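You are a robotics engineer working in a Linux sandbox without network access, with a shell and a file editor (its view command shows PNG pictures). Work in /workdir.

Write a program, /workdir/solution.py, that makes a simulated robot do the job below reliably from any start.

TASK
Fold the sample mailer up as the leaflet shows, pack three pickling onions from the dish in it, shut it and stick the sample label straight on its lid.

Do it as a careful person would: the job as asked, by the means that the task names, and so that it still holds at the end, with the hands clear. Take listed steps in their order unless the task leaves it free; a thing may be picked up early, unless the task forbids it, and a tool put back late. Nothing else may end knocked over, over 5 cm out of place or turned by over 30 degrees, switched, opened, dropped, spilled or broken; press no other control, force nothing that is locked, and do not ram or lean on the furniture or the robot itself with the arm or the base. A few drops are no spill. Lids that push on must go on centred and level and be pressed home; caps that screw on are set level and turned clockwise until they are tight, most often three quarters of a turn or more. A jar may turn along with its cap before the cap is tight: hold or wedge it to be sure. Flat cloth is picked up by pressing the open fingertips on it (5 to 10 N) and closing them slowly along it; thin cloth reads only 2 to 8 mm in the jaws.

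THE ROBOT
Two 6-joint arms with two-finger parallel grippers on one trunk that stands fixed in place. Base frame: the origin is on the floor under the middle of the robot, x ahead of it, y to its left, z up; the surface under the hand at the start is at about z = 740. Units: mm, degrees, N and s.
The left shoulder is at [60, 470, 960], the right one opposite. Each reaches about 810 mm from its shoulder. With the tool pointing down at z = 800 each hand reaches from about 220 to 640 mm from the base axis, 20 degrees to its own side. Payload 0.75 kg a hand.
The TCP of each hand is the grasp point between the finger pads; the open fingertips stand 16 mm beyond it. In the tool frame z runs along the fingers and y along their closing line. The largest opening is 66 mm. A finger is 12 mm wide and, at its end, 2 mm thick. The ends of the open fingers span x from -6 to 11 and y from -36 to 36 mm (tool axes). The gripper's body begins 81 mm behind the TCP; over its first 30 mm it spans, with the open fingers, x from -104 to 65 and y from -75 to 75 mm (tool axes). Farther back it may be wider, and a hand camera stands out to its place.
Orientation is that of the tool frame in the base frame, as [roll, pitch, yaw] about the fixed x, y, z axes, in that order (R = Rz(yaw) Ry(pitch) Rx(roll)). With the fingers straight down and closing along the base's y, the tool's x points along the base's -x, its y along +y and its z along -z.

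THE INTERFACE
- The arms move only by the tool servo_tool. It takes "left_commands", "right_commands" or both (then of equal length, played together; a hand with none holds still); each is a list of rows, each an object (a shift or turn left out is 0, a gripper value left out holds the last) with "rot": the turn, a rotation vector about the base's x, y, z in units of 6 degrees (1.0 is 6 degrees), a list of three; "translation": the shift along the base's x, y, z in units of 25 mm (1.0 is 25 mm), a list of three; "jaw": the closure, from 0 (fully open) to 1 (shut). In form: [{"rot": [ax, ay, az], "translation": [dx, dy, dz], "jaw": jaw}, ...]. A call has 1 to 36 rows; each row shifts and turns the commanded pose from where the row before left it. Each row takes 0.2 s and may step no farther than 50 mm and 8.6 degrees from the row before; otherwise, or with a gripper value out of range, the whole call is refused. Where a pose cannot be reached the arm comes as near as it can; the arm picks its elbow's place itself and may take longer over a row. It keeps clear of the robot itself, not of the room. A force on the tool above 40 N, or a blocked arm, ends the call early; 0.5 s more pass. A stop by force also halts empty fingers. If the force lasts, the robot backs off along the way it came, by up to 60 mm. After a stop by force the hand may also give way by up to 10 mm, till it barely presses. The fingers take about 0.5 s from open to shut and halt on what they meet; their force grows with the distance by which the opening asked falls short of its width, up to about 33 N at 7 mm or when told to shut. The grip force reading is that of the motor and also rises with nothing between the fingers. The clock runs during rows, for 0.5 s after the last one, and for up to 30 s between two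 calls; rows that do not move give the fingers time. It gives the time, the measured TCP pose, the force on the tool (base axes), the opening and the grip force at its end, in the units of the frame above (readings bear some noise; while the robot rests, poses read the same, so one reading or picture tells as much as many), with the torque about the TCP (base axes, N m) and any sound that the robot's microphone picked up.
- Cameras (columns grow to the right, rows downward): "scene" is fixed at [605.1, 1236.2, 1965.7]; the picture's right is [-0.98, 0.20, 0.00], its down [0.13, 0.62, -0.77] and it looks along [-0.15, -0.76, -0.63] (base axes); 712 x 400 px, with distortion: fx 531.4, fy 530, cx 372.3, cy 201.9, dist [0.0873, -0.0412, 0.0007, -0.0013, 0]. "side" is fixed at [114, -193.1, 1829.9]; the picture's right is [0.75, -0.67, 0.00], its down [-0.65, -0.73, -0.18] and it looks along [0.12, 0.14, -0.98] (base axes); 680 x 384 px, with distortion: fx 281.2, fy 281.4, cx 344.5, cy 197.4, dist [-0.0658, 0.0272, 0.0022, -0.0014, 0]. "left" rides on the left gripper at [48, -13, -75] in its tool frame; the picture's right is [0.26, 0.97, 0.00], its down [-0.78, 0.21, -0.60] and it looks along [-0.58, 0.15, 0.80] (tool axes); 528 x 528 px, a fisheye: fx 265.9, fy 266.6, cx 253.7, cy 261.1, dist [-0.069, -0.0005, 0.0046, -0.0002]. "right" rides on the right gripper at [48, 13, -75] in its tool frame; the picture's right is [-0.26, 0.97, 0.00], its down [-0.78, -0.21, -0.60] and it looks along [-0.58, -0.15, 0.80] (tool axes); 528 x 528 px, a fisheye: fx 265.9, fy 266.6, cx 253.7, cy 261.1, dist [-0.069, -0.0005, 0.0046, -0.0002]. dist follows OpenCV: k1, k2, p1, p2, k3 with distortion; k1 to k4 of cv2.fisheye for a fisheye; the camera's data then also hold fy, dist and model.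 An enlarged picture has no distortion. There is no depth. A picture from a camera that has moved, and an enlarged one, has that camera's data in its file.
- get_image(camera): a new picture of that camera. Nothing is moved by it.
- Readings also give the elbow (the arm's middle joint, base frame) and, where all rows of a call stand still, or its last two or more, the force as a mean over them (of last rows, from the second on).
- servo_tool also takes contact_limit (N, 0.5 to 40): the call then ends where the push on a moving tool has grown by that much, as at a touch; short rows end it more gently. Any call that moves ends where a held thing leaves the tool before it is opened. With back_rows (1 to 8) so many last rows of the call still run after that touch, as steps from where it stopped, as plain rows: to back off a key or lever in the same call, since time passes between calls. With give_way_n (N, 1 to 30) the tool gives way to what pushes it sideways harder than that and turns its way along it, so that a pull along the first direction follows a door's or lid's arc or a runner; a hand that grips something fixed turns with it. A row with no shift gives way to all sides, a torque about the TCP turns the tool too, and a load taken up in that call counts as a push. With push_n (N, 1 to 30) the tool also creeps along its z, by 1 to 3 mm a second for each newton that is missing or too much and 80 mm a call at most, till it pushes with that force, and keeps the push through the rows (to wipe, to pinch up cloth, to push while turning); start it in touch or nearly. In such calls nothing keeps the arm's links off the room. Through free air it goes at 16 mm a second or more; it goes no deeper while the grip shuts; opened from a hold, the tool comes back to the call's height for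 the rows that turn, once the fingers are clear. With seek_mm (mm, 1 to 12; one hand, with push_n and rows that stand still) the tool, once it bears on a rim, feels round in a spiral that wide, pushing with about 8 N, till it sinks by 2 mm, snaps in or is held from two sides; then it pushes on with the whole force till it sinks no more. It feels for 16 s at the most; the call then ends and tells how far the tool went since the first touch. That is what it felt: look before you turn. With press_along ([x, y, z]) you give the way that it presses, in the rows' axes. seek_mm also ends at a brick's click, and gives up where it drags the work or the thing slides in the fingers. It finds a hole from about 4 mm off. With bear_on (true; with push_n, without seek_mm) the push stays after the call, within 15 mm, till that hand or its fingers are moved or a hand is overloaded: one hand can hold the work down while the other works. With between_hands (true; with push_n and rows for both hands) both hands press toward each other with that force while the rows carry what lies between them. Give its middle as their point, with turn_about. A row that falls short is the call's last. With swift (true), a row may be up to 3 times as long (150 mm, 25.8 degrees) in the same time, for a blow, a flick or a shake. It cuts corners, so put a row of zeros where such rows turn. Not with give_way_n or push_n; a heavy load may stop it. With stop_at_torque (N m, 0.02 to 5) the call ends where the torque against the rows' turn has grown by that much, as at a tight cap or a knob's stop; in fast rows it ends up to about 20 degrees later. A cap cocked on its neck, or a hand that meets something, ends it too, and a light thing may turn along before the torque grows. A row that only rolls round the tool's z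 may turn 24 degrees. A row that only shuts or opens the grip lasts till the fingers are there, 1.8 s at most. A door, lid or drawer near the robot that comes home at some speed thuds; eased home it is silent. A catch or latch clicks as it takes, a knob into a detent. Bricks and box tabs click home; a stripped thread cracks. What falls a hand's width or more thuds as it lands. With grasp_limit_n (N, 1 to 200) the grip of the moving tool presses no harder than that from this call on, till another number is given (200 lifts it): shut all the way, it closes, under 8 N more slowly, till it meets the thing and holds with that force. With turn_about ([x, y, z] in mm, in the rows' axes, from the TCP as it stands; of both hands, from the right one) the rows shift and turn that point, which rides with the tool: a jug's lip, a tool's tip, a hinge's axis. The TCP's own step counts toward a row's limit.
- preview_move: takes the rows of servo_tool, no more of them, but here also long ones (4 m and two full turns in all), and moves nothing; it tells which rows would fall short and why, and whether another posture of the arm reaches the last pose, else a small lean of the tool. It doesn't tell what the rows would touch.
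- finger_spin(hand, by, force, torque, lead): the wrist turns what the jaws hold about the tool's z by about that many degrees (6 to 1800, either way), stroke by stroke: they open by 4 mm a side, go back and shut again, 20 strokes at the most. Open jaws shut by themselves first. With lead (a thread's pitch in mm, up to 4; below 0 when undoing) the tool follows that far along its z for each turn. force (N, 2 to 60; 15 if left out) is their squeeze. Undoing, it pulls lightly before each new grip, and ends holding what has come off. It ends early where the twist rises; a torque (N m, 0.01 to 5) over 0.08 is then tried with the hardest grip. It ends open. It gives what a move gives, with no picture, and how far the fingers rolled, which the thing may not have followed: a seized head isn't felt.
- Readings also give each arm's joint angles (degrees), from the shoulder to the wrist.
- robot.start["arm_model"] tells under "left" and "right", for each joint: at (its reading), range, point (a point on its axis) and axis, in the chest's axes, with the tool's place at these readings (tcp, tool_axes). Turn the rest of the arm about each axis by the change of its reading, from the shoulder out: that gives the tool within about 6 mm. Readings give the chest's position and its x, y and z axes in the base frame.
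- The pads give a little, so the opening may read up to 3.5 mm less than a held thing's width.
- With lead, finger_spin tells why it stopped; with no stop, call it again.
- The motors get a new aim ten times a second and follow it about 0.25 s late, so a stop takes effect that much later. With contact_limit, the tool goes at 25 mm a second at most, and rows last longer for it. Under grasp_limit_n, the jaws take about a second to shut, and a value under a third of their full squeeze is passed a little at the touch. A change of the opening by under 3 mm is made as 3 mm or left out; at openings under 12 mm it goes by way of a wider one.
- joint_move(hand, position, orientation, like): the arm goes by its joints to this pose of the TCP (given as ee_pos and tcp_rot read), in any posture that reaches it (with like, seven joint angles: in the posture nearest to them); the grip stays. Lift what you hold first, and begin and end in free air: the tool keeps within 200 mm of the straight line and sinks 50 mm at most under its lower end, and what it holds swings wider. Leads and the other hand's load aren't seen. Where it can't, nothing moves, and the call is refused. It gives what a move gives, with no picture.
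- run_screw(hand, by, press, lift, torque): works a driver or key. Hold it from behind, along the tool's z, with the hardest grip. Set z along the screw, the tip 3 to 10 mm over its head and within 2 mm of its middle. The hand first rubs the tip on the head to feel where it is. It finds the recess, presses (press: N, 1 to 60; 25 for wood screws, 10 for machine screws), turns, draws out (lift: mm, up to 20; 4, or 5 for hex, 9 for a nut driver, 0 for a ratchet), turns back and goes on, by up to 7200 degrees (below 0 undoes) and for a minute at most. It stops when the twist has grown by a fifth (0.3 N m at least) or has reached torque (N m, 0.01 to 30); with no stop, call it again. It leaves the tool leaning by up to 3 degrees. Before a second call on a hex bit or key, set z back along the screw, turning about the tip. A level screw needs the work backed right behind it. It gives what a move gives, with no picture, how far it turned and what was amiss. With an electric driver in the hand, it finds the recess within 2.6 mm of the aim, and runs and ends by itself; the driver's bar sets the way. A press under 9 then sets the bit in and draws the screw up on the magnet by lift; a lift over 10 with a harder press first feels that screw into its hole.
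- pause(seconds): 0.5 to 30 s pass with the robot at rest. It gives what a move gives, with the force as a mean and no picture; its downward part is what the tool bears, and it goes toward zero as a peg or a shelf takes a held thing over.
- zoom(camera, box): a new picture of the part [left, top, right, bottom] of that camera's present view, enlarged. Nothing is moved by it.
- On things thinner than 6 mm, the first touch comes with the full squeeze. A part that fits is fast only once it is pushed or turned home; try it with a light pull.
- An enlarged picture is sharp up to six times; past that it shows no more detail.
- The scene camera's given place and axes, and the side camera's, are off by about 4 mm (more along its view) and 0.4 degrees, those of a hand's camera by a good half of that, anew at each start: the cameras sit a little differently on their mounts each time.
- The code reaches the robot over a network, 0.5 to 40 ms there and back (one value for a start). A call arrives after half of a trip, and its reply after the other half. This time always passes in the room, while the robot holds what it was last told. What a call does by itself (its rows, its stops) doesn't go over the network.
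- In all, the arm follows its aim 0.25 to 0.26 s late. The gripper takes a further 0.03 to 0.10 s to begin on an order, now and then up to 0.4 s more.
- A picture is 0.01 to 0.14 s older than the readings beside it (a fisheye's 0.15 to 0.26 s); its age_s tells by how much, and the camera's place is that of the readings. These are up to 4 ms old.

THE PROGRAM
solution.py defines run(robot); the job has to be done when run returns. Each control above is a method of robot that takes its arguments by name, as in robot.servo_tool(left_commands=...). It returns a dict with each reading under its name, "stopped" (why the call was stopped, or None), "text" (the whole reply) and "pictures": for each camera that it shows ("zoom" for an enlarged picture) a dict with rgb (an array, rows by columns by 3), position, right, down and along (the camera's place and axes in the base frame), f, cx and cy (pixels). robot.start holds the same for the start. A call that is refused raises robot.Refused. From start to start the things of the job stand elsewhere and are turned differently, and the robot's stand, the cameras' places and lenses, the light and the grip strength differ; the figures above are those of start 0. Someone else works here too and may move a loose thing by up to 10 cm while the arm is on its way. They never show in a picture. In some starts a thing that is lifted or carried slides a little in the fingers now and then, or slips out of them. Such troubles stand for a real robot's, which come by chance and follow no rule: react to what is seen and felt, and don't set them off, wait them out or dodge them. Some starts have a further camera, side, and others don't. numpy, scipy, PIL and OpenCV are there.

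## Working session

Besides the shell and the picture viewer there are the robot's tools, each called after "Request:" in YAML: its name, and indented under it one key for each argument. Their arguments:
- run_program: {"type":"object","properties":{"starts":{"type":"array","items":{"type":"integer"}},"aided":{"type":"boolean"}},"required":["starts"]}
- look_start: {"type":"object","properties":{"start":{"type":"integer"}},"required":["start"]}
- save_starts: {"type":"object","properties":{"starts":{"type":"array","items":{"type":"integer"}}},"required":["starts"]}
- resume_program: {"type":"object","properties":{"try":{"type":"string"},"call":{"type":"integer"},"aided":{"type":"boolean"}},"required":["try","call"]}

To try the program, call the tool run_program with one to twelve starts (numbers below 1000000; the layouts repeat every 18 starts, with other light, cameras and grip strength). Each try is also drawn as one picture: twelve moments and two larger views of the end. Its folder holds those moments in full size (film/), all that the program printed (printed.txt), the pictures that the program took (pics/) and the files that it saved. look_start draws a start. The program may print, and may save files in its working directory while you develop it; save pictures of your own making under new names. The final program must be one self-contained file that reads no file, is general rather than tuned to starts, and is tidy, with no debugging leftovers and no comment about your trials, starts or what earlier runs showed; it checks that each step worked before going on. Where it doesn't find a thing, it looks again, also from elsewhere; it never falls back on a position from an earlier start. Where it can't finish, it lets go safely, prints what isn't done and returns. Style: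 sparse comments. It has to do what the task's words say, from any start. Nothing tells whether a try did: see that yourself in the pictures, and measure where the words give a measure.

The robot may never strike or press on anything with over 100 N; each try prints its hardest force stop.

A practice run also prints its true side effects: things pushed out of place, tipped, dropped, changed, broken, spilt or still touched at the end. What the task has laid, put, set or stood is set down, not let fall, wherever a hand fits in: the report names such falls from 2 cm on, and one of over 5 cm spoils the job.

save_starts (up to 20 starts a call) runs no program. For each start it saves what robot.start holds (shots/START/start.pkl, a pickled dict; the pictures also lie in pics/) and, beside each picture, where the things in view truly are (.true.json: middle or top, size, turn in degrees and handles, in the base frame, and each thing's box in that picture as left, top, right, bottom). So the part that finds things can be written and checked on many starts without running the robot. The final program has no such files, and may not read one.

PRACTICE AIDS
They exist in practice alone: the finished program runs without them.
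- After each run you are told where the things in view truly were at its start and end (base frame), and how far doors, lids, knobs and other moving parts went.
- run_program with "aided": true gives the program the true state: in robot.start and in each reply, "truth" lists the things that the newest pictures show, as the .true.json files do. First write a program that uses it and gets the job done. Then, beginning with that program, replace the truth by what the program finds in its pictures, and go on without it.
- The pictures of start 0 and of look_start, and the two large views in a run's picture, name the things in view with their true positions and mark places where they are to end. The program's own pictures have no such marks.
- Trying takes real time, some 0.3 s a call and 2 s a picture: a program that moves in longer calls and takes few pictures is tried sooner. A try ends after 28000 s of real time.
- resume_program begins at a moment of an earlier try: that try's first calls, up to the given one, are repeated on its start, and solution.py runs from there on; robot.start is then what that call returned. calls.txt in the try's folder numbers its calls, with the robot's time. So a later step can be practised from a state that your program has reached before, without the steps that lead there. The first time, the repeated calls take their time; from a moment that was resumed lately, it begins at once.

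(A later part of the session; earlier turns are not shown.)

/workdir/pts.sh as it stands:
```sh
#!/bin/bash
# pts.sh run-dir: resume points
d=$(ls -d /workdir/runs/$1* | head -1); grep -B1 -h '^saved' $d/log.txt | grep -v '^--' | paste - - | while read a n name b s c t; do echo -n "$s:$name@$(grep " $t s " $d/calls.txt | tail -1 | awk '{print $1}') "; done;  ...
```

```bash
cd /workdir && cat src/i_pack.py exp/e37.py lkx.py
```

```text
# Flaps of the lid: a point on the crease, the way out, the hand's tilt, its start behind the lid, its push, its last opening.
TUCK = (vec(22, 109.8), vec(0, 1), 30, -20, 2.5, 22)
WING = (vec(87.3, 60), vec(1, 0), 60, -34, 1.2, 0)
FLAP = 62


class Packer(Folder):
    """The onions and the lid."""

    def onions(self, shots):
        """The onions in view: those outside the mailer, and (in its frame) those in it."""
        found = [(p, apply(inv(self.mailer.T), p)) for p in find_onions(shots, self.mailer)]
        return [p for p, q in found if np.any(np.abs(q[:2]) > (100, 60))], [q for _, q in found if np.all(np.abs(q[:2]) < (85, 50))]

    def find_dish(self, least):
        """Looks for loose onions, from further places while fewer than that many show. The dish lies along their row."""
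        rig, hand = self.rig, self.hand(-1)
        for at in ((330, 330, 950), (420, 280, 960), (300, 420, 940), (330, 120, 980)):
            self.go(-1, pose(aim(-Z, -X), at), 0)
            loose = self.onions([rig.shot(name) for name in (hand.name, *rig.fixed)])[0]
            if len(loose) >= least:
                break
        if len(loose) >= 3:
            middle = np.mean(loose[:3], 0)
            self.row = np.linalg.svd(loose[:3] - middle)[2][0]
            dish = pose(np.column_stack([self.row, np.cross(Z, self.row), Z]), (*middle[:2], TABLE))
            self.around["dish"] = apply(dish, box_points((-122, -47, 0), (122, 47, 18), 10))
        self.around["onions"] = np.reshape([p + box_points((-18, -18, -18), (18, 18, 22)) for p in loose], (-1, 3))
        log("onions", loose)
        return loose

    def grasp_pose(self, middle):
        """A hand over an onion, pitched as it will be in the mailer, with its camera on a side that the arm allows."""
        for side in (-1, 1):
            hand = self.hand(side)
            for across in (self.row, np.cross(Z, self.row)):
                for camera in sorted((np.cross(Z, across), np.cross(across, Z)), key=lambda d: d @ vec(1, side, 0)):
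                    T = pose(aim(camera * sin(20) - Z * cos(20), camera), middle + 4 * Z)
                    with suppress(OutOfReach):
                        if min(hand.posture(shifted(T, up * Z))[4] for up in (0, 90)) > 15 and clearance(T, 0, BOUNDS) > 5:
                            return side, T
        raise OutOfReach("an onion lies out of reach")

    def pick(self, middle):
        """Takes up an onion, following it if it has been moved. Tells which hand has it, and from where."""
        rig = self.rig
        for _ in range(3):
            side, T = self.grasp_pose(middle)
            hand = self.hand(side)
            self.go(side, shifted(T, 75 * Z), 0.1, 100)
            near = self.onions([rig.shot(hand.name)])[0]
            if not near:
                raise Moved("an onion has been moved")
            middle, last = min(near, key=lambda p: np.linalg.norm(p - middle)), middle
            log("onion", last, middle, [t['centre'] for t in rig.robot.get_image(camera=hand.name).get('truth', []) if t['name'] == 'pickling onion'])
            if np.linalg.norm(middle - last) < 20:
                break
        T = shifted(T, middle - last)
        rig.fly({hand: [shifted(T, -40 * T[:3, 2])]}, within=1.5)
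        rig.move({hand: [T]}, speed=10)
        rig.move({hand: [(T, 1)] * 8}, grasp_limit_n=8)
        log("grip", hand.width, rig.reply['left_grasp_force'], (hand.T - T)[:3, 3])
        rig.move({hand: [shifted(T, 80 * Z)]}, speed=16)
        if not self.has_onion(side):
            raise Failed("an onion was missed")
        return side, T

    def has_onion(self, side):
        return 28 < self.hand(side).width < 56

    def set_down(self, side, T):
        rig, hand = self.rig, self.hand(side)
        rig.fly({hand: [shifted(T, 12 * Z)]}, speed=12, within=2)
        rig.move({hand: [T]}, speed=4)
        rep(self, 'set %s' % (hand.T - T)[:3, 3])
        rig.move({hand: [(hand.aimed, 1 - min(hand.width + 11, 66) / 66)] * 4}, grasp_limit_n=200)
        rig.move({hand: [shifted(T, 85 * Z)]}, speed=12)

    def put(self, side, u, v):
        """Sets the onion in a hand on the mailer's floor."""
        for _ in range(3):
            back = turn(X, np.interp(v, (-22, 20), (8, 24))) @ lean(-side * u / 4.5)
            T = self.tool(side, vec(side * u, v, 29) - 16 * back, back, Y)
            self.go(side, shifted(T, 85 * Z), 1, 105)
            if self.look() < 6:
                break
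        if not self.has_onion(side):
            raise Failed("an onion slipped")
        self.set_down(side, T)

    def count(self, expected):
        """Looks into the mailer, from further places while fewer onions show than are expected."""
        shots = []
        for u, tilt in ((15, 10), (50, 5), (-25, 20)):
            self.go(-1, self.tool(-1, vec(u, -20, 120), turn(X, 25) @ lean(tilt), Y), 0, 130)
            shots.append(self.rig.shot("left"))
            self.packed = self.onions(shots)[1]
            log("packed", self.packed)
            if len(self.packed) >= expected:
                break

    def on_lid(self, side, u, s, n, tilt, gap, finger=False):
        """Jaws across the lid; s runs up from its hinge and n out of its inner face. finger: the tip on that side is meant."""
        F = panel_frames(self.mailer.angles)["lid"]
        back, camera = F[:3, :3] @ vec(sin(tilt), cos(tilt), 0), F[:3, :3] @ vec(-cos(tilt), sin(tilt), 0)
        return self.tool(side, apply(F, (u, 121.4 + s, n)), back, camera, F[:3, 2] if finger else None, gap), 1 - gap / 66

    def over_wing(self, side):
        """Open jaws on either side of a wing: clear of it, and at the lid."""
        n = 27 * sin(self.angle("wing" + suffix(side)))
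        return self.on_lid(side, 170, 100, n, 75, 66), self.on_lid(side, 56, 72, n, 75, 66)

    def hold_lid(self, side):
        hand, (clear, near) = self.hand(side), self.over_wing(side)
        self.go(side, *clear)
        self.confirm()
        self.rig.fly({hand: [near]}, speed=15, within=1.5)
        self.rig.move({hand: [self.on_lid(side, 56, 72, 0, 75, 0)] * 4}, grasp_limit_n=200)

    def flap_path(self, side, flap, further=0):
        """One finger sweeps a flap of the lid round to its inner face while the other passes behind the lid."""
        hinge, out, tilt, behind, force, _ = flap
        steps = (75, behind, 0), (38, behind, 0), (40, 10, 1), (36, 32, 1), (26, 42 + further, 0.8), (8, 46 + further, 0.4), (-14, 42, 0), (-30, 31, 0)
        return [(*self.on_lid(side, *hinge + d * out, n, tilt, 66, True), self.along(side, -force * push * Y)) for d, n, push in steps]

    def crease_flap(self, side, flap, further):
        """Ends with the flap squeezed toward the lid. further allows for a mailer that twists away in the other hand."""
        rig, hand, holder, path = self.rig, self.hand(side), self.hand(-side), self.flap_path(side, flap, further)
        hinge, out, tilt, _, _, gap = flap
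        self.go(side, *path[0][:2])
        rig.fly({hand: [path[1]]}, speed=15)
        for T, jaw, push in path[2:]:
            self.work({hand: [(T, jaw, push)], holder: [(holder.aimed, None, -push)]}, speed=6)
            rep(self, 'swept %s %s' % tuple(self.mailer.T[:3, :3].T @ (h.T - h.aimed)[:3, 3] for h in rig.hands), 'wingL', 'wingR', 'tuck', 'lid')
        steps = (-2, 52), (2, 38), (gap / 2 + 2, gap + 12), *[(gap / 2, gap)] * 4
        self.work({hand: [self.on_lid(side, *hinge - 36 * out, n, tilt, g) for n, g in steps]}, speed=4, grasp_limit_n=15)
        rep(self, 'squeezed %.1f' % hand.width, 'wingL', 'wingR', 'tuck', 'lid', 'back')

    def leave_flap(self, side, flap):
        hand, (hinge, out, tilt, *_) = self.hand(side), flap
        back = [step[:2] for step in self.flap_path(side, flap)[:3:-1]] + [self.on_lid(side, *hinge + 75 * out, 36, tilt, 66, True)]
        self.rig.move({hand: [(hand.aimed, 0)] * 2 + back}, speed=8, grasp_limit_n=200)
        rep(self, 'left', 'wingL', 'wingR', 'tuck', 'lid', 'back')

    def fold_wing(self, side):
        """Ends with the wing pinched flat on the lid, which the jaws feel as two layers of card."""
        for further in (0, 8, 15):
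            self.crease_flap(side, WING, further)
            if 4.5 < self.hand(side).width < 12:
                return self.expect(**{"wing" + suffix(side): 170})
            self.leave_flap(side, WING)
            self.look(**{"wing" + suffix(side): (-40, 110)})
        raise Failed("a wing of the lid won't fold")

    def crease_lid(self):
        """One hand holds the lid while the other folds the tuck flap and its own wing; then they swap."""
        side = 1 if self.angle("wingL") < max(45, self.angle("wingR")) else -1
        self.hold_lid(-side)
        for further in (0, 8, 15):
            if self.angle("tuck") < FLAP:
                self.crease_flap(side, TUCK, further)
                self.leave_flap(side, TUCK)
                self.expect(tuck=78)
                self.look(tuck=(0, 110))
        self.fold_wing(side)
        clear, near = self.over_wing(-side)
        self.rig.move({self.hand(-side): [near] * 3 + [clear]}, speed=12)
        self.fold_wing(-side)
        self.expect(wingR=95, wingL=95)
        self.leave_flap(-side, WING)
        self.leave_flap(side, WING)

    def corner_pose(self, lid, tuck, s, r=28):
        """One fingertip on the lid, s from its hinge, and the other on the tuck flap."""
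        frames = panel_frames({**self.mailer.angles, "lid": lid, "tuck": tuck})
        rear, front = apply(frames["lid"], (15, 121.4 + s, -2)), apply(frames["tuck"], (15, 231.2 + r, -2))
        gap = np.linalg.norm(rear - front)
        back = np.cross(X, rear - front) / gap * cos(20) + X * sin(20)
        return self.tool(1, (rear + front) / 2, back, X), 1 - gap / 66

    def shut(self):
        """Pinches the tuck flap in toward the lid, swings both down till the flap is behind the front wall, and presses the lid home."""
        rig, hand, lid = self.rig, self.hand(1), self.angle("lid")
        N = ('lid', 'tuck', 'back', 'front', 'wingL', 'wingR')

        def on_top(a, pitch, gap):
            at = apply(panel_frames({**self.mailer.angles, "lid": a})["lid"], (15, 205, -2))
            return self.tool(1, at, turn(X, pitch) @ lean(20), X, Y, gap), 1 - gap / 66

        T, _ = self.corner_pose(lid, 120, 96)
        out = self.along(1, turn(X, lid) @ Z)
        self.go(1, shifted(T, 60 * out), 1 - 56 / 66, 200)
        self.confirm()
        rig.fly({hand: [shifted(T, 30 * out)]}, within=1.5)
        self.work({hand: [shifted(T, 15 * out), (T, 1 - 44 / 66)]}, speed=5)
        rep(self, 'down', *N)
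        steps = [(a, self.corner_pose(a, t, s)) for a, t, s in
                 ((lid, 120, 96), (15, 120, 94), (30, 120, 91), (45, 120, 88), (56, 120, 86), (66, 118, 84)) if a >= lid]
        steps += [(p[0], on_top(*p)) for p in ((68, 30, 44), (72, 20, 60), (82, 10, 66), (91, 5, 66), (95, 5, 66))]
        for a, step in steps:
            self.work({hand: [step] * 2}, speed=4, spin=4)
            rep(self, 'arc %d %s' % (a, self.mailer.T[:3, :3].T @ (hand.T - hand.aimed)[:3, 3]), *N)
            if np.linalg.norm(difference(hand.T, hand.aimed)[:3]) > 25:
                raise Failed("the lid is blocked")
            self.expect(lid=min(a, 90))
        self.rise([hand], 190)
        self.expect(tuck=90)

_run=run
def run(robot):
    if robot.start['time']<1: return _run(robot)
    import glob
    t=robot.start['time']
    for p in glob.glob('/workdir/runs/1[12-9]*/s*.pkl'):
        log0=open(os.path.dirname(p)+'/log.txt').read()
        if 'saved %s t %s\n'%(os.path.basename(p)[:-4],round(t,1)) in log0 and np.abs(pickle.load(open(p,'rb'))['src']['left']['read'][:3,3]-robot.start['left_ee_pos']).max()<1: break
    else: raise Exception('no pkl for %s'%t)
    job=load(robot,p,Job);log(p)
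    try: experiment(job)
    except Failed as e: log('GAVE UP',e,trace())
    finish(job)
def experiment(job):
    job.close();job.stick();job.withdraw()
import pickle,sys,cv2,numpy as np
import lib as S
from lib import *
np.set_printoptions(precision=1,suppress=True,linewidth=220)
def loadlook(d,n):
    k=pickle.load(open(f'{d}/looks/{n}.pkl','rb'));src={}
    for name,v in k['src'].items():
        c=Hand if name in('left','right') else FixedCamera
        o=c.__new__(c);o.__dict__.update(v);src[name]=o
    shots=[]
    for s in k['shots']:
        o=Shot.__new__(Shot);o.__dict__.update(s);o.rgb=cv2.imdecode(s['rgb'],1);o.source=src[s['src']];o.balance();shots.append(o)
    M=Mailer(0,0,0);M.__dict__.update(k['M']);return M,k['t'],shots
def draw(M,shots,path='v/a.png',H=520,W=1600):
    ims=[]
    for s in shots:
        f=H/s.rgb.shape[0];im=np.ascontiguousarray(cv2.resize(s.rgb,None,fx=f,fy=f)[...,::-1])[:H]
        p,l,uv,n,o=visible_edges(s,M.frames())
        if len(uv):
            d,w=find_edges(s,uv,n,o,3)
            for q,ww,oo in zip(uv,w,o): cv2.circle(im,tuple(np.rint(q*f).astype(int).tolist()),1,(0,255,0) if ww>0.2 else ((0,0,255) if oo else (255,0,0)),-1)
        ims.append(im)
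    rows=[[]]
    for im in ims:
        if sum(i.shape[1] for i in rows[-1])+im.shape[1]>W: rows.append([])
        rows[-1].append(im)
    out=np.zeros((H*len(rows),max(sum(i.shape[1] for i in r) for r in rows),3),np.uint8)
    for j,r in enumerate(rows):
        h=np.hstack(r);out[H*j:H*j+h.shape[0],:h.shape[1]]=h
    cv2.imwrite(path,out)
if __name__=='__main__':
    M,t,shots=loadlook(sys.argv[1],sys.argv[2]);print([s.src for s in shots],t)
    G=M.copy();G.angles.update({a.split('=')[0]:float(a.split('=')[1]) for a in sys.argv[3:]})
    for m in(M,G): print([round(agreement(m,[s],4),1) for s in shots],[round(agreement(m,[s],2),1) for s in shots])
    draw(G,shots)
```

```bash
cd /workdir && cat exp/dev.py; ls runs | tail -30
```

```text
import pickle, os
LOG = None
def log(*a):
    global LOG
    if LOG is None:
        LOG = open('log.txt', 'w')
    print(*[np.round(x,1) if isinstance(x,(float,np.floating)) else x for x in a], file=LOG, flush=True)
np.set_printoptions(precision=1, suppress=True, linewidth=200)
TRUE_NAMES = {'front wall':'front','back wall':'back','lid':'lid','tuck flap':'tuck'}
for _s,_S in (('left','L'),('right','R')):
    for _a,_b in (('outer wall','outer'),('wall top','top'),('inner wall','inner'),('front ear','frontear'),('back ear','backear'),('lid wing','wing')):
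        TRUE_NAMES[_s+' '+_a]=_b+_S
def truth(reply):
    out={}
    for t in reply.get('truth',[]):
        if t['name']=='sample mailer': out['at']=(*t['centre'],t['yaw'],t['tilt']);out['tilt']=t['tilt']
        elif 'now' in t: out[TRUE_NAMES[t['name'][14:]]]=t['now']
    return out
def snap(g,tag,P=None,size=260,cams=('scene',),say=False):
    from PIL import Image
    out={}
    for cam in cams:
        if cam in ('left','right'):
            r=g.robot.get_image(camera=cam);im=r['pictures'][cam]['rgb']
        else:
            v=View(g.views[cam]);c=v.project(P);s=size*v.f[0]/np.linalg.norm(P-v.T[:3,3])
            h,w=v.rgb.shape[:2]
            box=[max(0,c[0]-s*.7),max(0,c[1]-s*.5),min(w,c[0]+s*.7),min(h,c[1]+s*.5)]
            r=g.robot.zoom(camera=cam,box=[int(b) for b in box]);im=r['pictures']['zoom']['rgb']
        im=np.ascontiguousarray(im);cv2.putText(im,tag,(5,18),0,.6,(255,255,0),1,cv2.LINE_AA)
        snap.n=getattr(snap,'n',0)+1
        os.makedirs('snap',exist_ok=True);Image.fromarray(im).save(f'snap/{snap.n:03d}_{tag}_{cam}.png')
        out.update(truth(r))
    if say: log('  ',tag,out)
    return out
def save(g,M,name):
    r=g.robot;g.robot=None
    def flat(o): return {k:v for k,v in o.__dict__.items()}
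    pickle.dump(dict(views=g.views,M=flat(M),src={k:flat(v) for k,v in g.sources.items()}),open(name+'.pkl','wb'))
    g.robot=r;log('saved',name,'t',g.reply['time'])
def restore(robot,path):
    d=pickle.load(open(path,'rb'))
    g=Rig.__new__(Rig);g.robot=robot;g.clicks=0;g.views=d['views'];g.sources={}
    for k,v in d['src'].items():
        c=Hand if k in('left','right') else FixedCamera
        o=c.__new__(c);o.__dict__.update(v);g.sources[k]=o
    g.left,g.right=g.sources['left'],g.sources['right'];g.hands=(g.left,g.right)
    M=Mailer(0,0,0);M.__dict__.update(d['M']);M.angles.setdefault('tilt',0.0);g.fixed={n:View(p) for n,p in g.views.items() if n not in('left','right')}
    g.wait()
    return g,M
TIP=vec(2,0,17)
def tipat(M,p,z,x,tip=TIP):
    R=aim(vec(*z),vec(*x));return M.T@pose(R,vec(*p)-R@tip)
def tip(M,h,tip=TIP): return apply(inv(M.T)@h.T,tip)
def mf(M,h): return M.T[:3,:3].T@h.force
def follow(g,M,T0):
    """dev: shift M by the true change of place since T0 (truth 'at')"""
    a=truth(g.reply).get('at')
    if a is None: return T0
    M.place=M.place+vec(a[0]-T0[0],a[1]-T0[1],a[3]-T0[3]);return a
BODY={'rail':((-25,-77,-112),(25,77,-82)),'cam':((40,-32,-100),(65,32,-75)),'lump':((-104,-27,-150),(-30,27,-105)),'wrist':((-35,-35,-235),(35,35,-112))}
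def _pts(lo,hi):
    g=np.stack(np.meshgrid(*[np.linspace(a,b,max(2,int((b-a)/12)+1)) for a,b in zip(lo,hi)],indexing='ij'),-1).reshape(-1,3)
    return g[np.any((g==lo)|(g==hi),1)]
BPTS=np.vstack([_pts(*b) for b in BODY.values()])
def bdist(T,P):
    q=apply(inv(T),P);best=(1e9,'',0)
    for n,(lo,hi) in BODY.items():
        d=np.maximum(lo-q,q-hi);d=np.linalg.norm(np.maximum(d,0),axis=1)+np.minimum(d.max(1),0)
        if d.min()<best[0]: best=(d.min(),n,d.argmin())
    return best
def near_things(b,limit=12):
    g=b.rig;out=[];M=b.mailer.copy();M.angles.update({k:v for k,v in getattr(b,'seen',{}).items() if k!='at'})
    F=M.frames()[EDGE_PANEL];E=np.einsum('kij,kj->ki',F[:,:3,:3],EDGE_AT)+F[:,:3,3]
    for h in g.hands:
        P=apply(h.T,BPTS);n=h.name[0]
        d=np.maximum(P[:,0]-175,np.maximum(P[:,2]-850,805-P[:,2])).min()
        if d<limit: out.append(f'{n}:platform {d:.0f}')
        if P[:,2].min()-TABLE<limit: out.append(f'{n}:table {P[:,2].min()-TABLE:.0f}')
        d,part,k=bdist(h.T,E)
        if d<limit: out.append(f'{n}:{part}-{list(PANELS)[EDGE_PANEL[k]]} {d:.0f}')
    d=bdist(g.left.T,apply(g.right.T,BPTS))
    if d[0]<40: out.append(f'hands {d[0]:.0f}')
    return ' '.join(out)
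def rep(b,tag,*names,pic=None,cams=('scene',),size=330):
    """dev: log truth; pic -> snapshot"""
    if not hasattr(b,'seen'): b.seen={}
    b.seen.update(truth(b.rig.reply))
    if 'side' in b.rig.views and names and getattr(b,'fresh',0): b.seen.update(truth(b.rig.robot.get_image(camera='side')))
    if pic is not None: b.seen.update(snap(b.rig,tag,apply(b.mailer.T,pic),size,cams))
    log(tag,' '.join(f'{n[:1] if len(n)<7 else n}{b.seen.get(n,np.nan):.0f}' for n in names),'at',[int(a) for a in b.seen.get('at',[])[:4] if not 700<a<800],near_things(b))
def sync(b):
    """dev: place the model by the truth"""
    for c in ('scene','side'):
        if c in b.rig.views: b.seen.update(truth(b.rig.robot.get_image(camera=c)))
    a=b.seen['at'];b.mailer.place=vec(a[0],a[1],a[3])+b.bias
    b.mailer.angles.update({k:v for k,v in b.seen.items() if k!='at'})
def load(robot,path,cls):
    g,M=restore(robot,path);b=cls(g,M);b.seen={}
    d=pickle.load(open(path,'rb'))
    b.bias=d.get('bias',0);b.__dict__.update(d.get('extra',{}))
    begin(b)
    if not b.around: b.around={'dish':box_points((250,250,740),(450,300,786)),'feeder':box_points((290,-500,740),(420,-395,816)),'leaflet':box_points((620,-150,740),(660,150,950))}
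    return b
def keep(b,name):
    save(b.rig,b.mailer,name);d=pickle.load(open(name+'.pkl','rb'));d['bias']=0
    d['extra']={k:v for k,v in b.__dict__.items() if k not in('rig','mailer','seen','bias')};pickle.dump(d,open(name+'.pkl','wb'))
def where(b,h,tag,T=None,pic=None):
    T=h.aimed if T is None else T
    t=truth(b.rig.reply);at=t.pop('at',[])
    log('   ',tag,'err',b.mailer.T[:3,:3].T@(h.T-T)[:3,3],'w',h.width,'g',b.rig.reply.get(h.name+'_grasp_force'),[int(a) for a in at],' '.join(f'{k}={v:.0f}' for k,v in t.items() if abs(v)>1.5 and k[:3] in('inn','top','out','win')))
    if getattr(b,'pics',0): snap(b.rig,tag,h.T[:3,3],90,b.pics)
def ears(b):
    r=b.rig.robot.get_image(camera='side' if 'side' in b.rig.views else 'scene')
    log('   ears',{t['name'][14:-4]:(t['centre'][2]-740,t['now']) for t in r['truth'] if t['name'].endswith(' ear')})
def close_up(b,cam,P,half,tag):
    from PIL import Image
    g=b.rig;s=g.shot(cam);P=apply(b.mailer.T,P);c=s.project(P);r=half*s.f[0]/np.linalg.norm(P-s.T[:3,3])
    rr=g.robot.zoom(camera=cam,box=[int(max(0,c[0]-r)),int(max(0,c[1]-r)),int(min(527,c[0]+r)),int(min(527,c[1]+r))]);im=np.ascontiguousarray(rr['pictures']['zoom']['rgb'])
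    cv2.putText(im,tag,(5,18),0,.6,(255,255,0),1,cv2.LINE_AA);snap.n=getattr(snap,'n',0)+1
    os.makedirs('snap',exist_ok=True);Image.fromarray(im).save(f'snap/{snap.n:03d}_{tag}_{cam}.png')
def sounds(g): return [l for l in g.reply['text'].split('\n') if 'sound' in l.lower() or 'click' in l]
def heard(r):
    if r.get('heard'): log('HEARD',r['heard'])

FRESH={}
def seen(r):
    FRESH.update(truth(r));return r
def looked(b,shots,names):
    M=b.mailer;t=dict(FRESH);FRESH.clear();a=t.get('at');looked.n=getattr(looked,'n',0)+1
    if not hasattr(b,'seen'): b.seen={}
    b.seen.update(t)
    import traceback;st=[f.name for f in traceback.extract_stack() if f.filename.endswith('solution.py')]
    off=[f'{k}={M.angles[k]:.0f}/{t.get(k,np.nan):.0f}'+(f'~{M.doubt[k]:.0f}' if k in names else '') for k in M.angles if k in names or abs(M.angles[k]-t.get(k,M.angles[k]))>5]
    log(f'look{looked.n}',st[-3],M.place.round().astype(int),'err',M.place-vec(a[0],a[1],a[3]) if a else '?','sup %.0f'%M.support,*off)
    os.makedirs('looks',exist_ok=True)
    pickle.dump(dict(M=M.__dict__,t=t,shots=[{k:(cv2.imencode('.png',v)[1] if k=='rgb' else v) for k,v in s.__dict__.items() if k in('rgb','T','f','c','k','fisheye','start','pivot','basis','sigma','error','given','state')}|{'src':[n for n,v in b.rig.sources.items() if v is s.source][0]} for s in shots],src={k:v.__dict__ for k,v in b.rig.sources.items()}),open(f'looks/{looked.n}.pkl','wb'))
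def trace():
    import traceback,sys
    return '>'.join(f.name for f in traceback.extract_tb(sys.exc_info()[2])[1:])
TIMES={}
class Timed:
    def __init__(s,r): s.r=r;s.start=r.start;s.Refused=r.Refused
    def __getattr__(s,n):
        import time
        def f(**k):
            t=time.time();out=getattr(s.r,n)(**k);e=TIMES.setdefault(n,[0,0]);e[0]+=1;e[1]+=time.time()-t;return out
        return f
def begin(b):
    import time
    b.rig.views=getattr(b.rig,'views',None) or b.rig.robot.start['pictures'];b.seen={};b.rig.robot=Timed(b.rig.robot);begin.t=time.time()
def times():
    import time
    log('TIMES %.0f cpu %.0f'%(time.time()-begin.t,time.process_time()),{k:(n,round(t)) for k,(n,t) in TIMES.items()})
def mark(b,step):
    name=getattr(step,'__name__',None) or step.func.__name__+suffix(step.args[0])
    b.n=getattr(b,'n',0)+1;log('==',b.n,name);keep(b,'s%d'%b.n)
def finish(b):
    times();log('END t',b.rig.reply['time']);label_state(b,'end',b.mailer.T)
    log(b.seen);snap(b.rig,'end',apply(b.mailer.T,(0,0,50)),300,tuple(b.rig.fixed))
def label_state(b,tag,F):
    h=b.rig.right
    t=[t for c in ('right','left','scene') for t in b.rig.robot.get_image(camera=c).get('truth',[]) if t['name']=='sample label'][:1]
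    log('  label',tag,F[:3,:3].T@(h.T-h.aimed)[:3,3],h.width,[(apply(inv(F),k['centre']),round(wrap(k['yaw']-np.degrees(np.arctan2(F[1,0],F[0,0])))),k['tilt'],k['foot_top_z']) for k in t],near_things(b))
119_start41
119_start53
119_start63
119_start88
120_start88
121_start88
122_start108
122_start109
122_start111
122_start112
122_start113
122_start114
122_start115
122_start116
122_start118
122_start120
122_start122
122_start123
123_start108
123_start110
123_start111
123_start113
123_start114
123_start117
123_start119
123_start120
123_start121
123_start123
123_start124
123_start125
```

```bash
cd /workdir && for s in 108 124; do echo "#### $s"; awk '/fold_flaps/{f=1} f' runs/123_start$s/log.txt | grep -v "touch\|^saved" | cut -c1-230 | head -48; done
```

```text
#### 108
== 12 fold_flaps
bring box [372. -34. -90.] [8. 8. 4.]
look52 confirm [369 -32 -90] err [-2.9  0.1  0.1] sup 601 topR=88/93 innerL=99/91
swept [0.8 0.9 0.6] [2.2 0.6 0.4] w-0 w4 t10 l2 at [375, -31, -93] l:rail-wingL 12
swept [ 3.5 -2.1  0.8] [3.3 3.6 1.8] w-0 w4 t15 l6 at [375, -32, -96] l:rail-wingL 10
swept [ 4.1 -3.9 -0. ] [4.1 5.9 8.5] w-0 w4 t19 l7 at [376, -33, -96] l:rail-wingL 9
swept [ 4.1 -4.5 -0.8] [ 3.7 10.7 13.2] w-0 w4 t26 l8 at [376, -33, -96] l:rail-wingL 9
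swept [ 5.9 -8.5 -1.9] [ 6.4 14.1 13. ] w1 w4 t17 l11 at [375, -35, -97] l:rail-wingL 8
swept [ 3.  -3.5 -1.2] [ 4.3 12.1 29.9] w1 w4 t22 l8 at [377, -32, -96] l:rail-wingL 10
squeezed 22.4 w1 w4 t28 l7 b91 at [379, -29, -95] 
left w3 w4 t18 l-3 b90 at [359, -64, -101] l:rail-wingL 11
look53 crease_lid [ 347  -52 -101] err [-11.6  12.5  -0.1] sup 129 tuck=31/18~2 innerL=99/91 backearL=84/90 tilt=0/11
STOP stopped in row 2 (right hand): the force on the tool passed its limit 
TROUBLE a hand met something on its way: stopped in row 2 (right hand): the force on the tool passed its limit at 40 N (the readings are from after the stop); the commanded pose is now the measured one fold_flaps>crease_lid>crease
look54 withdraw [ 381  -59 -104] err [-5.3 13.2  0.6] sup 116 lid=32/-3~3 tuck=20/9~7 innerR=70/86 wingR=2/4~5 outerL=83/90 innerL=99/91 backearL=84/90 wingL=13/1~6 tilt=0/17
look55 attempt [ 309 -194  -72] err [-59.2  27.3 -31.3] sup 28 lid=23/53~4 tuck=40/11~7 innerR=70/86 wingR=-26/-1~5 wingL=98/-6~4 tilt=0/38
== 13 fold_flaps
bring box [372. -34. -90.] [8. 8. 4.]
look56 confirm [ 337 -231 -104] err [-45.5 -89.3 -88. ] sup 143 lid=24/18 tuck=40/-20 innerR=69/86 wingR=-26/4 backearL=83/90 wingL=98/-1 tilt=0/90
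TROUBLE the mailer has been moved fold_flaps>bring>carry>confirm
look57 withdraw [ 345 -231 -107] err [-35.9 -94.9 -90.1] sup 167 lid=25/16~4 tuck=110/-7~7 wingR=10/4~6 innerL=99/90 backearL=83/90 wingL=-16/-1~5 tilt=0/88
look58 attempt [ 317 -223 -102] err [-64.2 -86.8 -84.8] sup 148 lid=15/16~3 tuck=54/-7~8 wingR=27/4~4 outerL=77/90 innerL=100/90 backearL=82/90 wingL=-17/-1~8 tilt=0/88
== 14 fold_flaps
bring box [372. -34. -90.] [8. 8. 4.]
look59 confirm [ 359 -238 -107] err [ -22.3 -102.3  -89.8] sup 144 tuck=54/-7 wingR=27/4 outerL=75/90 innerL=101/90 backearL=82/90 wingL=-17/-1 tilt=0/88
TROUBLE the mailer has been moved fold_flaps>bring>carry>confirm
look60 withdraw [ 350 -232 -107] err [-32.  -97.5 -90. ] sup 191 lid=47/20~3 tuck=89/-7~8 wingR=41/4~8 outerL=73/90 innerL=99/90 backearL=83/90 wingL=-17/-1~8 tilt=0/86
look61 attempt [ 360 -233 -107] err [-22.3 -98.7 -90. ] sup 195 lid=-6/20~4 tuck=110/-7~5 wingR=75/4~8 outerL=72/90 innerL=99/90 backearL=83/90 wingL=-17/-1~4 tilt=0/86
== 15 fold_flaps
bring box [372. -34. -90.] [8. 8. 4.]
look62 confirm [ 358 -234 -107] err [-23.9 -99.9 -90.1] sup 187 lid=-6/20 tuck=110/-7 topR=88/93 wingR=75/4 outerL=73/90 innerL=99/90 backearL=83/90 wingL=-17/-1 tilt=0/86
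look63 bring [432 -74 -96] err [-69.4 -62.9 -49.1] sup 65 lid=-6/29 tuck=110/-6 wingR=75/4 outerL=73/90 innerL=99/90 backearL=83/90 wingL=-17/-1 tilt=0/90
bring box [372. -34. -90.] [8. 8. 4.]
look64 confirm [431 -73 -96] err [-69.6 -62.  -49.4] sup 56 lid=-6/29 tuck=110/-6 wingR=75/4 outerL=73/90 innerL=99/90 wingL=-17/-1 tilt=0/90
look65 bring [407 -67 -80] err [-101.2  -46.7  -24.1] sup 55 lid=-6/30 tuck=110/-6 wingR=75/4 outerL=72/90 innerL=100/90 wingL=-17/-1 tilt=0/90
bring box [372. -34. -90.] [8. 8. 4.]
look66 confirm [ 434  -71 -101] err [-73.6 -51.  -44.7] sup 67 lid=-6/30 tuck=110/-6 wingR=75/4 outerL=73/90 innerL=100/90 wingL=-17/-1 tilt=0/90
TROUBLE the mailer has been moved fold_flaps>bring>carry>confirm
look67 withdraw [ 427  -67 -105] err [-81.2 -47.1 -48.7] sup 83 lid=-9/30~4 tuck=82/-6~8 wingR=8/4~4 outerL=74/90 innerL=100/90 wingL=-28/-1~4 tilt=0/90
look68 attempt [ 423  -68 -105] err [-84.5 -47.9 -49.2] sup 69 lid=-10/30~4 tuck=33/-6~8 wingR=-25/4~6 outerL=74/90 innerL=100/90 wingL=-27/-1~5 tilt=0/90
== 16 fold_flaps
bring box [372. -34. -90.] [8. 8. 4.]
look69 confirm [ 422  -65 -106] err [-86.3 -45.1 -49.8] sup 59 lid=-10/30 tuck=33/-6 innerR=69/86 wingR=-25/4 outerL=75/90 wingL=-27/-1 tilt=0/90
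look70 bring [ 417  -21 -124] err [-90.9 -34.8 -63.2] sup 76 lid=-10/24 tuck=33/-20 wingR=-25/4 outerL=73/90 innerL=100/90 wingL=-27/-1 tilt=0/101
bring box [372. -34. -90.] [8. 8. 4.]
look71 confirm [ 428  -43 -160] err [-113.7    1.2  -93.6] sup 117 lid=-11/25 tuck=33/-20 wingR=-25/4 outerL=72/90 innerL=100/90 wingL=-27/-1 tilt=0/90
TROUBLE the mailer has been moved fold_flaps>bring>carry>confirm
look72 withdraw [ 428  -44 -160] err [-113.6    2.9  -94.3] sup 131 lid=-8/25~5 tuck=110/-20~6 wingR=40/4~8 outerL=69/90 innerL=100/90 wingL=-28/-1~4 tilt=0/90
#### 124
== 14 fold_flaps
bring box [372. -34. -90.] [8. 8. 4.]
look55 confirm [372 -36 -90] err [ 4.3 -1.6 -0.1] sup 491 innerR=70/86 innerL=99/91 frontearL=96/90
swept [ 1.1 -0.3  1. ] [1.3 0.2 0.8] w-0 w-1 t11 l2 at [370, -32, -94] l:rail-wingL 12
swept [ 3.7 -3.3  0.8] [2.6 2.5 1.7] w0 w-1 t15 l6 at [372, -33, -97] l:rail-wingL 9
swept [ 4.8 -4.7 -0. ] [3.8 6.7 9. ] w0 w-1 t17 l8 at [372, -33, -97] l:rail-wingL 8
swept [ 4.5 -6.2 -1.3] [ 3.   8.2 12.2] w0 w-1 t27 l10 at [373, -33, -97] l:rail-wingL 9
swept [ 4.7 -7.9 -2. ] [ 5.1 15.7 15.8] w1 w-1 t15 l12 at [374, -34, -98] l:rail-wingL 9
swept [ 2.2 -4.3 -1.6] [ 2.8 12.1 29.6] w1 w-1 t20 l10 at [375, -31, -97] l:rail-wingL 11
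squeezed 22.6 w1 w-1 t25 l10 b91 at [379, -28, -96] 
left w2 w-1 t22 l1 b90 at [360, -83, -100] l:rail-wingL 7
look56 crease_lid [ 344  -74 -102] err [-16.4   9.4  -1.8] sup 64 tuck=63/22~6 innerL=99/91 frontearL=96/90 tilt=0/17
STOP stopped in row 3 (right hand): the force on the tool passed its limit 
TROUBLE a hand met something on its way: stopped in row 3 (right hand): the force on the tool passed its limit at 40 N (the readings are from after the stop); the commanded pose is now the measured one fold_flaps>crease_lid>fold_w
look57 withdraw [ 323 -141 -101] err [-42.  -27.5   0.3] sup 57 lid=13/-0~5 tuck=5/11~8 innerR=70/86 wingR=-10/-1~6 innerL=99/91 backearL=84/90 frontearL=96/90 wingL=-2/2~6 tilt=0/24
look58 attempt [ 350 -282  -64] err [-38.2 -84.4 -24.5] sup 42 lid=42/6~3 tuck=75/10~5 wingR=62/-1~8 innerL=99/91 backearL=84/90 wingL=44/1~4 tilt=0/90
== 15 fold_flaps
bring box [372. -34. -90.] [8. 8. 4.]
look59 confirm [ 350 -282  -63] err [-38.2 -84.4 -24.3] sup 33 lid=43/6 tuck=75/10 innerR=70/86 wingR=62/-1 wingL=44/1 tilt=0/90
STOP stopped in row 4 (right hand): the force on the tool passed its limit 
TROUBLE a hand met something on its way: stopped in row 4 (right hand): the force on the tool passed its limit at 44 N (the readings are from after the stop); the commanded pose is now the measured one fold_flaps>bring>carry>fly
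look60 withdraw [ 390 -265  -85] err [-39.6 -63.  -37.9] sup 47 lid=35/-1~3 tuck=96/-18~8 wingR=18/-1~3 backearL=84/90 wingL=-20/0~4 tilt=0/108
look61 attempt [ 383 -273  -44] err [-46.6 -71.1   2.7] sup 54 lid=34/-1~3 tuck=82/-18~7 innerR=70/86 wingR=73/-1~5 wingL=67/0~3 tilt=0/108
== 16 lower_lid
bring shut [380. -34. -90.] [ 8. 10.  4.]
look62 confirm [ 382 -270  -42] err [-48.2 -68.2   5.4] sup 31 lid=35/-1 tuck=82/-18 innerR=70/86 wingR=73/-1 wingL=67/0 tilt=0/108
STOP stopped in row 3 (right hand): the force on the tool passed its limit 
TROUBLE a hand met something on its way: stopped in row 3 (right hand): the force on the tool passed its limit at 42 N (the readings are from after the stop); the commanded pose is now the measured one lower_lid>bring>carry>fly
look63 withdraw [ 398 -250  -37] err [-34.4 -48.4  11.2] sup 120 lid=60/-2~2 tuck=82/-20 innerR=70/86 wingR=73/-1 wingL=68/0 tilt=0/107
look64 attempt [ 404 -241  -41] err [-27.7 -39.2   6.6] sup 112 lid=40/-2~3 tuck=82/-20 innerR=70/86 wingR=73/-1 backearL=80/90 wingL=69/0 tilt=0/107
== 17 lower_lid
bring shut [380. -34. -90.] [ 8. 10.  4.]
look65 confirm [ 407 -240  -44] err [-24.9 -37.8   4.4] sup 143 lid=42/-2 tuck=82/-20 innerR=70/86 wingR=73/-1 wingL=70/0 tilt=0/107
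STOP stopped in row 4 (right hand): the force on the tool passed its limit 
TROUBLE a hand met something on its way: stopped in row 4 (right hand): the force on the tool passed its limit at 45 N (the readings are from after the stop); the commanded pose is now the measured one lower_lid>bring>carry>fly
look66 withdraw [ 410 -248  -46] err [-44.9 -47.5   6. ] sup 57 lid=57/-24~3 tuck=82/-20 innerR=70/86 wingR=73/-1 wingL=70/0 tilt=0/125
look67 attempt [ 414 -253  -43] err [-41.  -51.5   9.3] sup 51 lid=40/-24~3 tuck=82/-20 innerR=70/86 wingR=73/-1 backearL=79/90 wingL=70/0 tilt=0/125
== 18 lower_lid
bring shut [380. -34. -90.] [ 8. 10.  4.]
look68 confirm [ 402 -270   -7] err [-53.4 -68.5  45. ] sup 31 lid=40/-24 tuck=82/-20 innerR=70/86 wingR=73/-1 wingL=70/0 tilt=0/125
TROUBLE the mailer has been moved lower_lid>bring>carry>confirm
look69 withdraw [ 404 -263   17] err [-51.  -61.7  69.1] sup 54 lid=42/-24~3 tuck=82/-20 innerR=70/86 wingR=73/-1 wingL=70/0 tilt=0/125
look70 attempt [ 407 -263   17] err [-48.5 -61.6  68.6] sup 44 lid=41/-24~3 tuck=81/-20 innerR=70/86 wingR=73/-1 backearL=79/90 wingL=70/0 tilt=0/125
== 19 lower_lid
bring shut [380. -34. -90.] [ 8. 10.  4.]
look71 confirm [ 406 -263   23] err [-53.4 -61.3  74. ] sup 34 lid=41/-23 tuck=81/-20 innerR=70/86 wingR=73/-1 tilt=0/123
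TROUBLE the mailer has been moved lower_lid>bring>carry>confirm
look72 withdraw [ 407 -263   21] err [-51.2 -62.   72. ] sup 41 lid=42/-23~3 tuck=81/-20 innerR=70/86 wingR=73/-1 tilt=0/123
```

```bash
cd /workdir && for s in 123_start110 123_start111 123_start113 123_start114 123_start120 123_start125 122_start109 122_start112 122_start115; do echo "#### $s"; awk '/fold_flaps/{f=1} f' runs/$s/log.txt | grep -v "touch\|^saved" | cut -c1-200 | sed -n 3,12p; done
```

```text
#### 123_start110
look56 confirm [368 -29 -88] err [-1.7 -2.2  0. ] sup 576 innerR=14/91 innerL=98/86
swept [ 1.6 -0.6  0.1] [0.8 1.4 3.1] w0 w-1 t12 l2 at [373, -26, -90] l:rail-wingL 11
swept [ 4.1 -3.5  0.2] [2.2 3.7 3.4] w0 w-1 t22 l4 at [372, -27, -91] l:rail-wingL 9
swept [ 4.7 -4.4 -0. ] [ 3.4  7.4 10.9] w0 w-1 t26 l5 at [372, -27, -92] l:rail-wingL 8
swept [ 4.2 -3.8 -0.1] [0.2 1.5 7.6] w0 w-1 t65 l4 at [371, -28, -91] l:rail-wingL 9
swept [ 3.  -1.7 -0.1] [-0.6  0.7  5.8] w0 w-1 t106 l2 at [373, -27, -90] l:rail-wingL 10
swept [ 1.7 -0.1  0.2] [-2.8 -2.1  5.2] w0 w-1 t132 l1 at [374, -27, -89] l:rail-wingL 11
squeezed 30.3 w0 w-1 t138 l0 b90 at [377, -27, -87] 
left w0 w-1 t76 l0 b90 at [376, -27, -87] 
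look57 crease_lid [374 -31 -87] err [-1.8 -3.6  0.3] sup 350 tuck=75/76~1 innerL=98/87
#### 123_start111
look45 confirm [372 -30 -91] err [ 1.3 -2.5 -0.3] sup 714 topL=80/89 frontearL=83/90
swept [ 0.4 -1.9  1.9] [ 0.6 -1.3  1.5] w-0 w-1 t10 l3 at [374, -26, -94] 
swept [ 3.  -4.2  2.4] [1.2 2.6 2.8] w-0 w-1 t14 l6 at [374, -27, -97] l:rail-wingL 10
swept [ 3.  -5.5  1.1] [1.8 5.6 9.6] w0 w-1 t18 l8 at [374, -27, -97] l:rail-wingL 10
swept [ 4.3 -9.  -0.3] [2.6 9.6 9.9] w0 w-1 t16 l11 at [375, -27, -97] l:rail-wingL 9
swept [  4.8 -11.4  -1.1] [ 5.6 11.1 13.5] w1 w-1 t15 l13 at [374, -28, -98] l:rail-wingL 9
swept [  4.5 -11.6  -1. ] [ 5.7 10.8  8.8] w2 w-1 t10 l11 at [370, -27, -99] l:rail-wingL 9
squeezed 22.2 w2 w-1 t17 l7 b91 at [364, -28, -99] l:rail-wingL 8 r:rail-tuck 9
left w1 w-1 t5 l-1 b91 at [368, -27, -92] 
look46 crease_lid [369 -31 -93] err [ 0.6 -4.2 -0.9] sup 515 tuck=5/5~2 topL=81/89 frontearL=83/90
#### 123_start113
look53 confirm [369 -31 -90] err [1.4 2.9 0.3] sup 515 topL=86/93 innerL=100/86 backearL=84/90
swept [ 1.7  0.1 -0.3] [0.6 0.5 0.5] w-0 w-1 t11 l2 at [371, -34, -93] l:rail-wingL 11
swept [ 4.7 -3.  -0.4] [2.2 3.2 2.1] w-0 w-1 t15 l6 at [372, -35, -95] l:rail-wingL 8
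swept [ 5.  -4.2 -1. ] [3.  5.5 8.9] w-0 w-1 t19 l7 at [372, -35, -96] l:rail-wingL 8
swept [ 4.1 -2.8 -1. ] [0.1 2.9 7.7] w-0 w-1 t55 l6 at [373, -34, -95] l:rail-wingL 9
swept [ 3.2 -1.8 -0.7] [-0.8  1.   6.7] w-0 w-1 t104 l5 at [373, -34, -94] l:rail-wingL 9
swept [ 2.   0.5 -0.3] [-3.7 -3.5  3.4] w-0 w-1 t133 l-0 at [372, -36, -90] l:rail-wingL 11
squeezed 28.5 w-0 w-1 t141 l0 b90 at [375, -38, -88] l:rail-wingL 11
left w-0 w-1 t77 l-0 b90 at [375, -37, -88] l:rail-wingL 11
look54 crease_lid [375 -34 -88] err [-0.4  3.  -0.4] sup 377 tuck=76/77~1 topL=86/93 innerL=100/87
#### 123_start114
look53 confirm [374 -28 -91] err [ 4.6  1.9 -0.2] sup 554 topR=86/92 innerR=69/87 topL=85/90 innerL=101/89
swept [1.  0.8 0.1] [0.3 1.2 2. ] w0 w-1 t10 l3 at [373, -29, -94] l:rail-wingL 12
swept [ 3.5 -1.7 -0.1] [1.7 3.8 3.3] w0 w-1 t14 l6 at [374, -30, -96] l:rail-wingL 9
swept [ 4.3 -3.1 -1. ] [ 2.4  5.8 10.4] w0 w-1 t18 l8 at [375, -30, -97] l:rail-wingL 9
swept [ 2.5 -1.1 -1.1] [-1.1  1.3  8.8] w0 w-1 t54 l8 at [377, -29, -96] l:rail-wingL 10
swept [ 1.3  0.6 -0.8] [-1.7 -0.8  5.7] w0 w-1 t102 l6 at [378, -29, -95] l:rail-wingL 11
swept [ 0.2  2.7 -0.3] [-4.2 -3.3  4.4] w0 w-1 t130 l2 at [378, -30, -92] 
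squeezed 25.7 w0 w-1 t142 l1 b91 at [378, -32, -90] 
left w0 w-1 t78 l0 b91 at [379, -32, -90] 
look54 crease_lid [383 -30 -90] err [3.5 2.1 0.4] sup 434 tuck=77/78~1 topR=86/92 innerR=69/87 topL=85/90 innerL=101/89
#### 123_start120
look46 confirm [372 -34 -90] err [-0.5 -2.6  0. ] sup 609 topR=85/95 innerL=99/88
swept [ 0.5 -0.1 -1.1] [1.6 3.5 2.8] w0 w1 t12 l2 at [376, -30, -92] l:rail-wingL 12
swept [ 2.7 -2.6 -1.1] [3.1 5.4 3.4] w0 w1 t22 l4 at [375, -30, -93] l:rail-wingL 10
swept [ 3.4 -3.8 -1.3] [ 3.9  8.3 10.5] w0 w1 t29 l5 at [375, -31, -94] l:rail-wingL 9
swept [ 2.6 -2.4 -1.3] [0.7 3.6 5.4] w0 w1 t68 l3 at [375, -31, -93] l:rail-wingL 10
swept [ 1.5 -0.9 -1.3] [0.  3.8 4.6] w0 w1 t108 l2 at [376, -30, -92] l:rail-wingL 11
swept [ 0.6  0.4 -1. ] [-1.8  0.7  6.3] w0 w1 t133 l1 at [377, -31, -91] l:rail-wingL 12
squeezed 31.0 w0 w1 t139 l0 b90 at [380, -31, -89] 
left w0 w1 t78 l0 b90 at [380, -31, -89] 
look47 crease_lid [379 -34 -89] err [-1.2 -2.9 -0. ] sup 449 tuck=77/78~1 topR=85/95 innerL=99/88
#### 123_start125
look49 confirm [369 -31 -90] err [ 4.7 -0.2  0.1] sup 401 topR=83/92 topL=85/92 innerL=101/87
swept [ 0.9 -0.7  0.6] [1.6 1.9 1.2] w0 w-1 t11 l3 at [368, -31, -92] l:rail-wingL 12
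swept [ 3.5 -3.6  0.6] [2.8 4.9 1.8] w0 w-1 t19 l5 at [368, -31, -94] l:rail-wingL 9
swept [ 4.4 -4.8  0.3] [4.3 8.6 9.7] w0 w-1 t22 l6 at [368, -32, -95] l:rail-wingL 9
swept [ 4.1 -5.  -0.1] [2.  6.2 7.8] w0 w-1 t53 l6 at [368, -32, -95] l:rail-wingL 9
swept [ 2.6 -2.9  0.3] [0.5 5.  6.4] w0 w-1 t107 l4 at [369, -32, -93] l:rail-wingL 10
swept [0.9 0.2 0.7] [-3.6 -2.7  3.4] w0 w-1 t130 l0 at [370, -33, -90] l:rail-wingL 12
squeezed 33.5 w0 w-1 t137 l1 b90 at [373, -33, -89] 
left w0 w-1 t62 l-0 b90 at [375, -32, -88] 
look50 crease_lid [375 -32 -88] err [0.4 0.1 0.5] sup 250 tuck=63/62~1 topR=83/92 topL=85/92 innerL=101/87
#### 122_start109
look63 confirm [370 -35 -91] err [1.8 1.1 0.3] sup 453 topR=76/93 topL=-0/92 frontearL=83/90
swept [ 1.8 -0.3  0.4] [2.5 1.  1.7] w-1 w-0 t12 l2 at [370, -34, -94] 
swept [ 3.6 -2.2  0.4] [3.6 4.4 2. ] w-1 w-0 t22 l4 at [369, -34, -95] 
swept [ 4.  -3.3 -0.2] [ 5.   9.7 10. ] w-1 w-0 t24 l4 at [368, -34, -95] 
swept [ 3.5 -4.1 -0.4] [2.1 7.1 9. ] w-1 w-0 t55 l4 at [368, -34, -95] 
swept [ 2.9 -2.9 -0.4] [1.1 3.8 6.5] w-1 w-0 t108 l3 at [368, -34, -95] 
swept [ 1.  -0.4 -0.2] [-4.7 -3.   4.6] w-1 w-0 t130 l-0 at [371, -36, -91] 
squeezed 24.3 w-1 w-0 t147 l-0 b90 at [370, -36, -91] 
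left w-1 w-0 t77 l-1 b90 at [371, -36, -91] 
look64 crease_lid [372 -35 -90] err [1.1 0.9 0.6] sup 414 tuck=76/77~1 topL=-0/92 frontearL=83/90
#### 122_start112
#### 122_start115
look48 confirm [368 -33 -91] err [5.1 0.5 0. ] sup 468 topL=-0/92 innerL=92/87
swept [-0.2 -0.4 -1.4] [0.9 1.4 2. ] w0 w-1 t11 l2 at [362, -30, -93] 
swept [ 2.2 -2.7 -1.4] [2.7 2.9 2. ] w0 w-1 t21 l3 at [362, -31, -95] 
swept [ 2.2 -3.5 -1.7] [3.1 6.9 9.9] w0 w-1 t26 l4 at [362, -31, -95] 
swept [ 1.1 -2.2 -1.7] [-0.   1.   4.8] w0 w-1 t70 l2 at [362, -31, -94] 
swept [ 0.6 -1.3 -1.4] [-0.6  0.3  4.7] w0 w-1 t108 l1 at [362, -31, -93] 
swept [-0.3 -0.6 -1.5] [-2.4 -2.4  3.2] w0 w-1 t137 l0 at [363, -31, -92] 
squeezed 23.2 w0 w-1 t149 l-1 b90 at [365, -32, -90] 
left w0 w-1 t79 l-1 b90 at [366, -31, -90] 
look49 crease_lid [371 -31 -90] err [ 5.2 -0.1  0. ] sup 370 tuck=77/79~1 topL=-0/92 innerL=93/87
```

```bash
cd /workdir && ls runs/123_start108 runs/123_start108/film | head -60; ./pts.sh 123_start108; ./pts.sh 123_start124
```

```text
runs/123_start108:
calls.txt
film
film.png
log.txt
looks
pics
printed.txt
s1.pkl
s10.pkl
s11.pkl
s12.pkl
s13.pkl
s14.pkl
s15.pkl
s16.pkl
s17.pkl
s2.pkl
s3.pkl
s4.pkl
s5.pkl
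s6.pkl
s7.pkl
s8.pkl
s9.pkl
snap
solution.py

runs/123_start108/film:
00_0s.png
01_46s.png
02_96s.png
03_149s.png
04_238s.png
05_370s.png
06_568s.png
07_704s.png
08_867s.png
09_994s.png
10_1162s.png
11_1313s.png
s1:raise_back@44 s2:raise_front@182 s3:square_back@260 s4:earsL@324 s5:earsR@370 s6:side_wallL@419 s7:side_wallR@555 s8:side_wallR@649 s9:pack_one@716 s10:pack_one@764 s11:pack_one@812 s12:fold_flaps@857 s13:fold_flaps@902 s14:fold_flaps@930 s15:fold_flaps@955 s16:fold_flaps@1030 s17:fold_flaps@1079 
s1:raise_back@42 s2:raise_front@156 s3:raise_front@229 s4:square_back@275 s5:square_back@308 s6:earsL@350 s7:earsR@426 s8:earsR@493 s9:side_wallL@525 s10:side_wallR@638 s11:pack_one@728 s12:pack_one@767 s13:pack_one@810 s14:fold_flaps@851 s15:fold_flaps@889 s16:lower_lid@912 s17:lower_lid@939 s18:lower_lid@961 s19:lower_lid@984 s20:lower_lid@1009 
```

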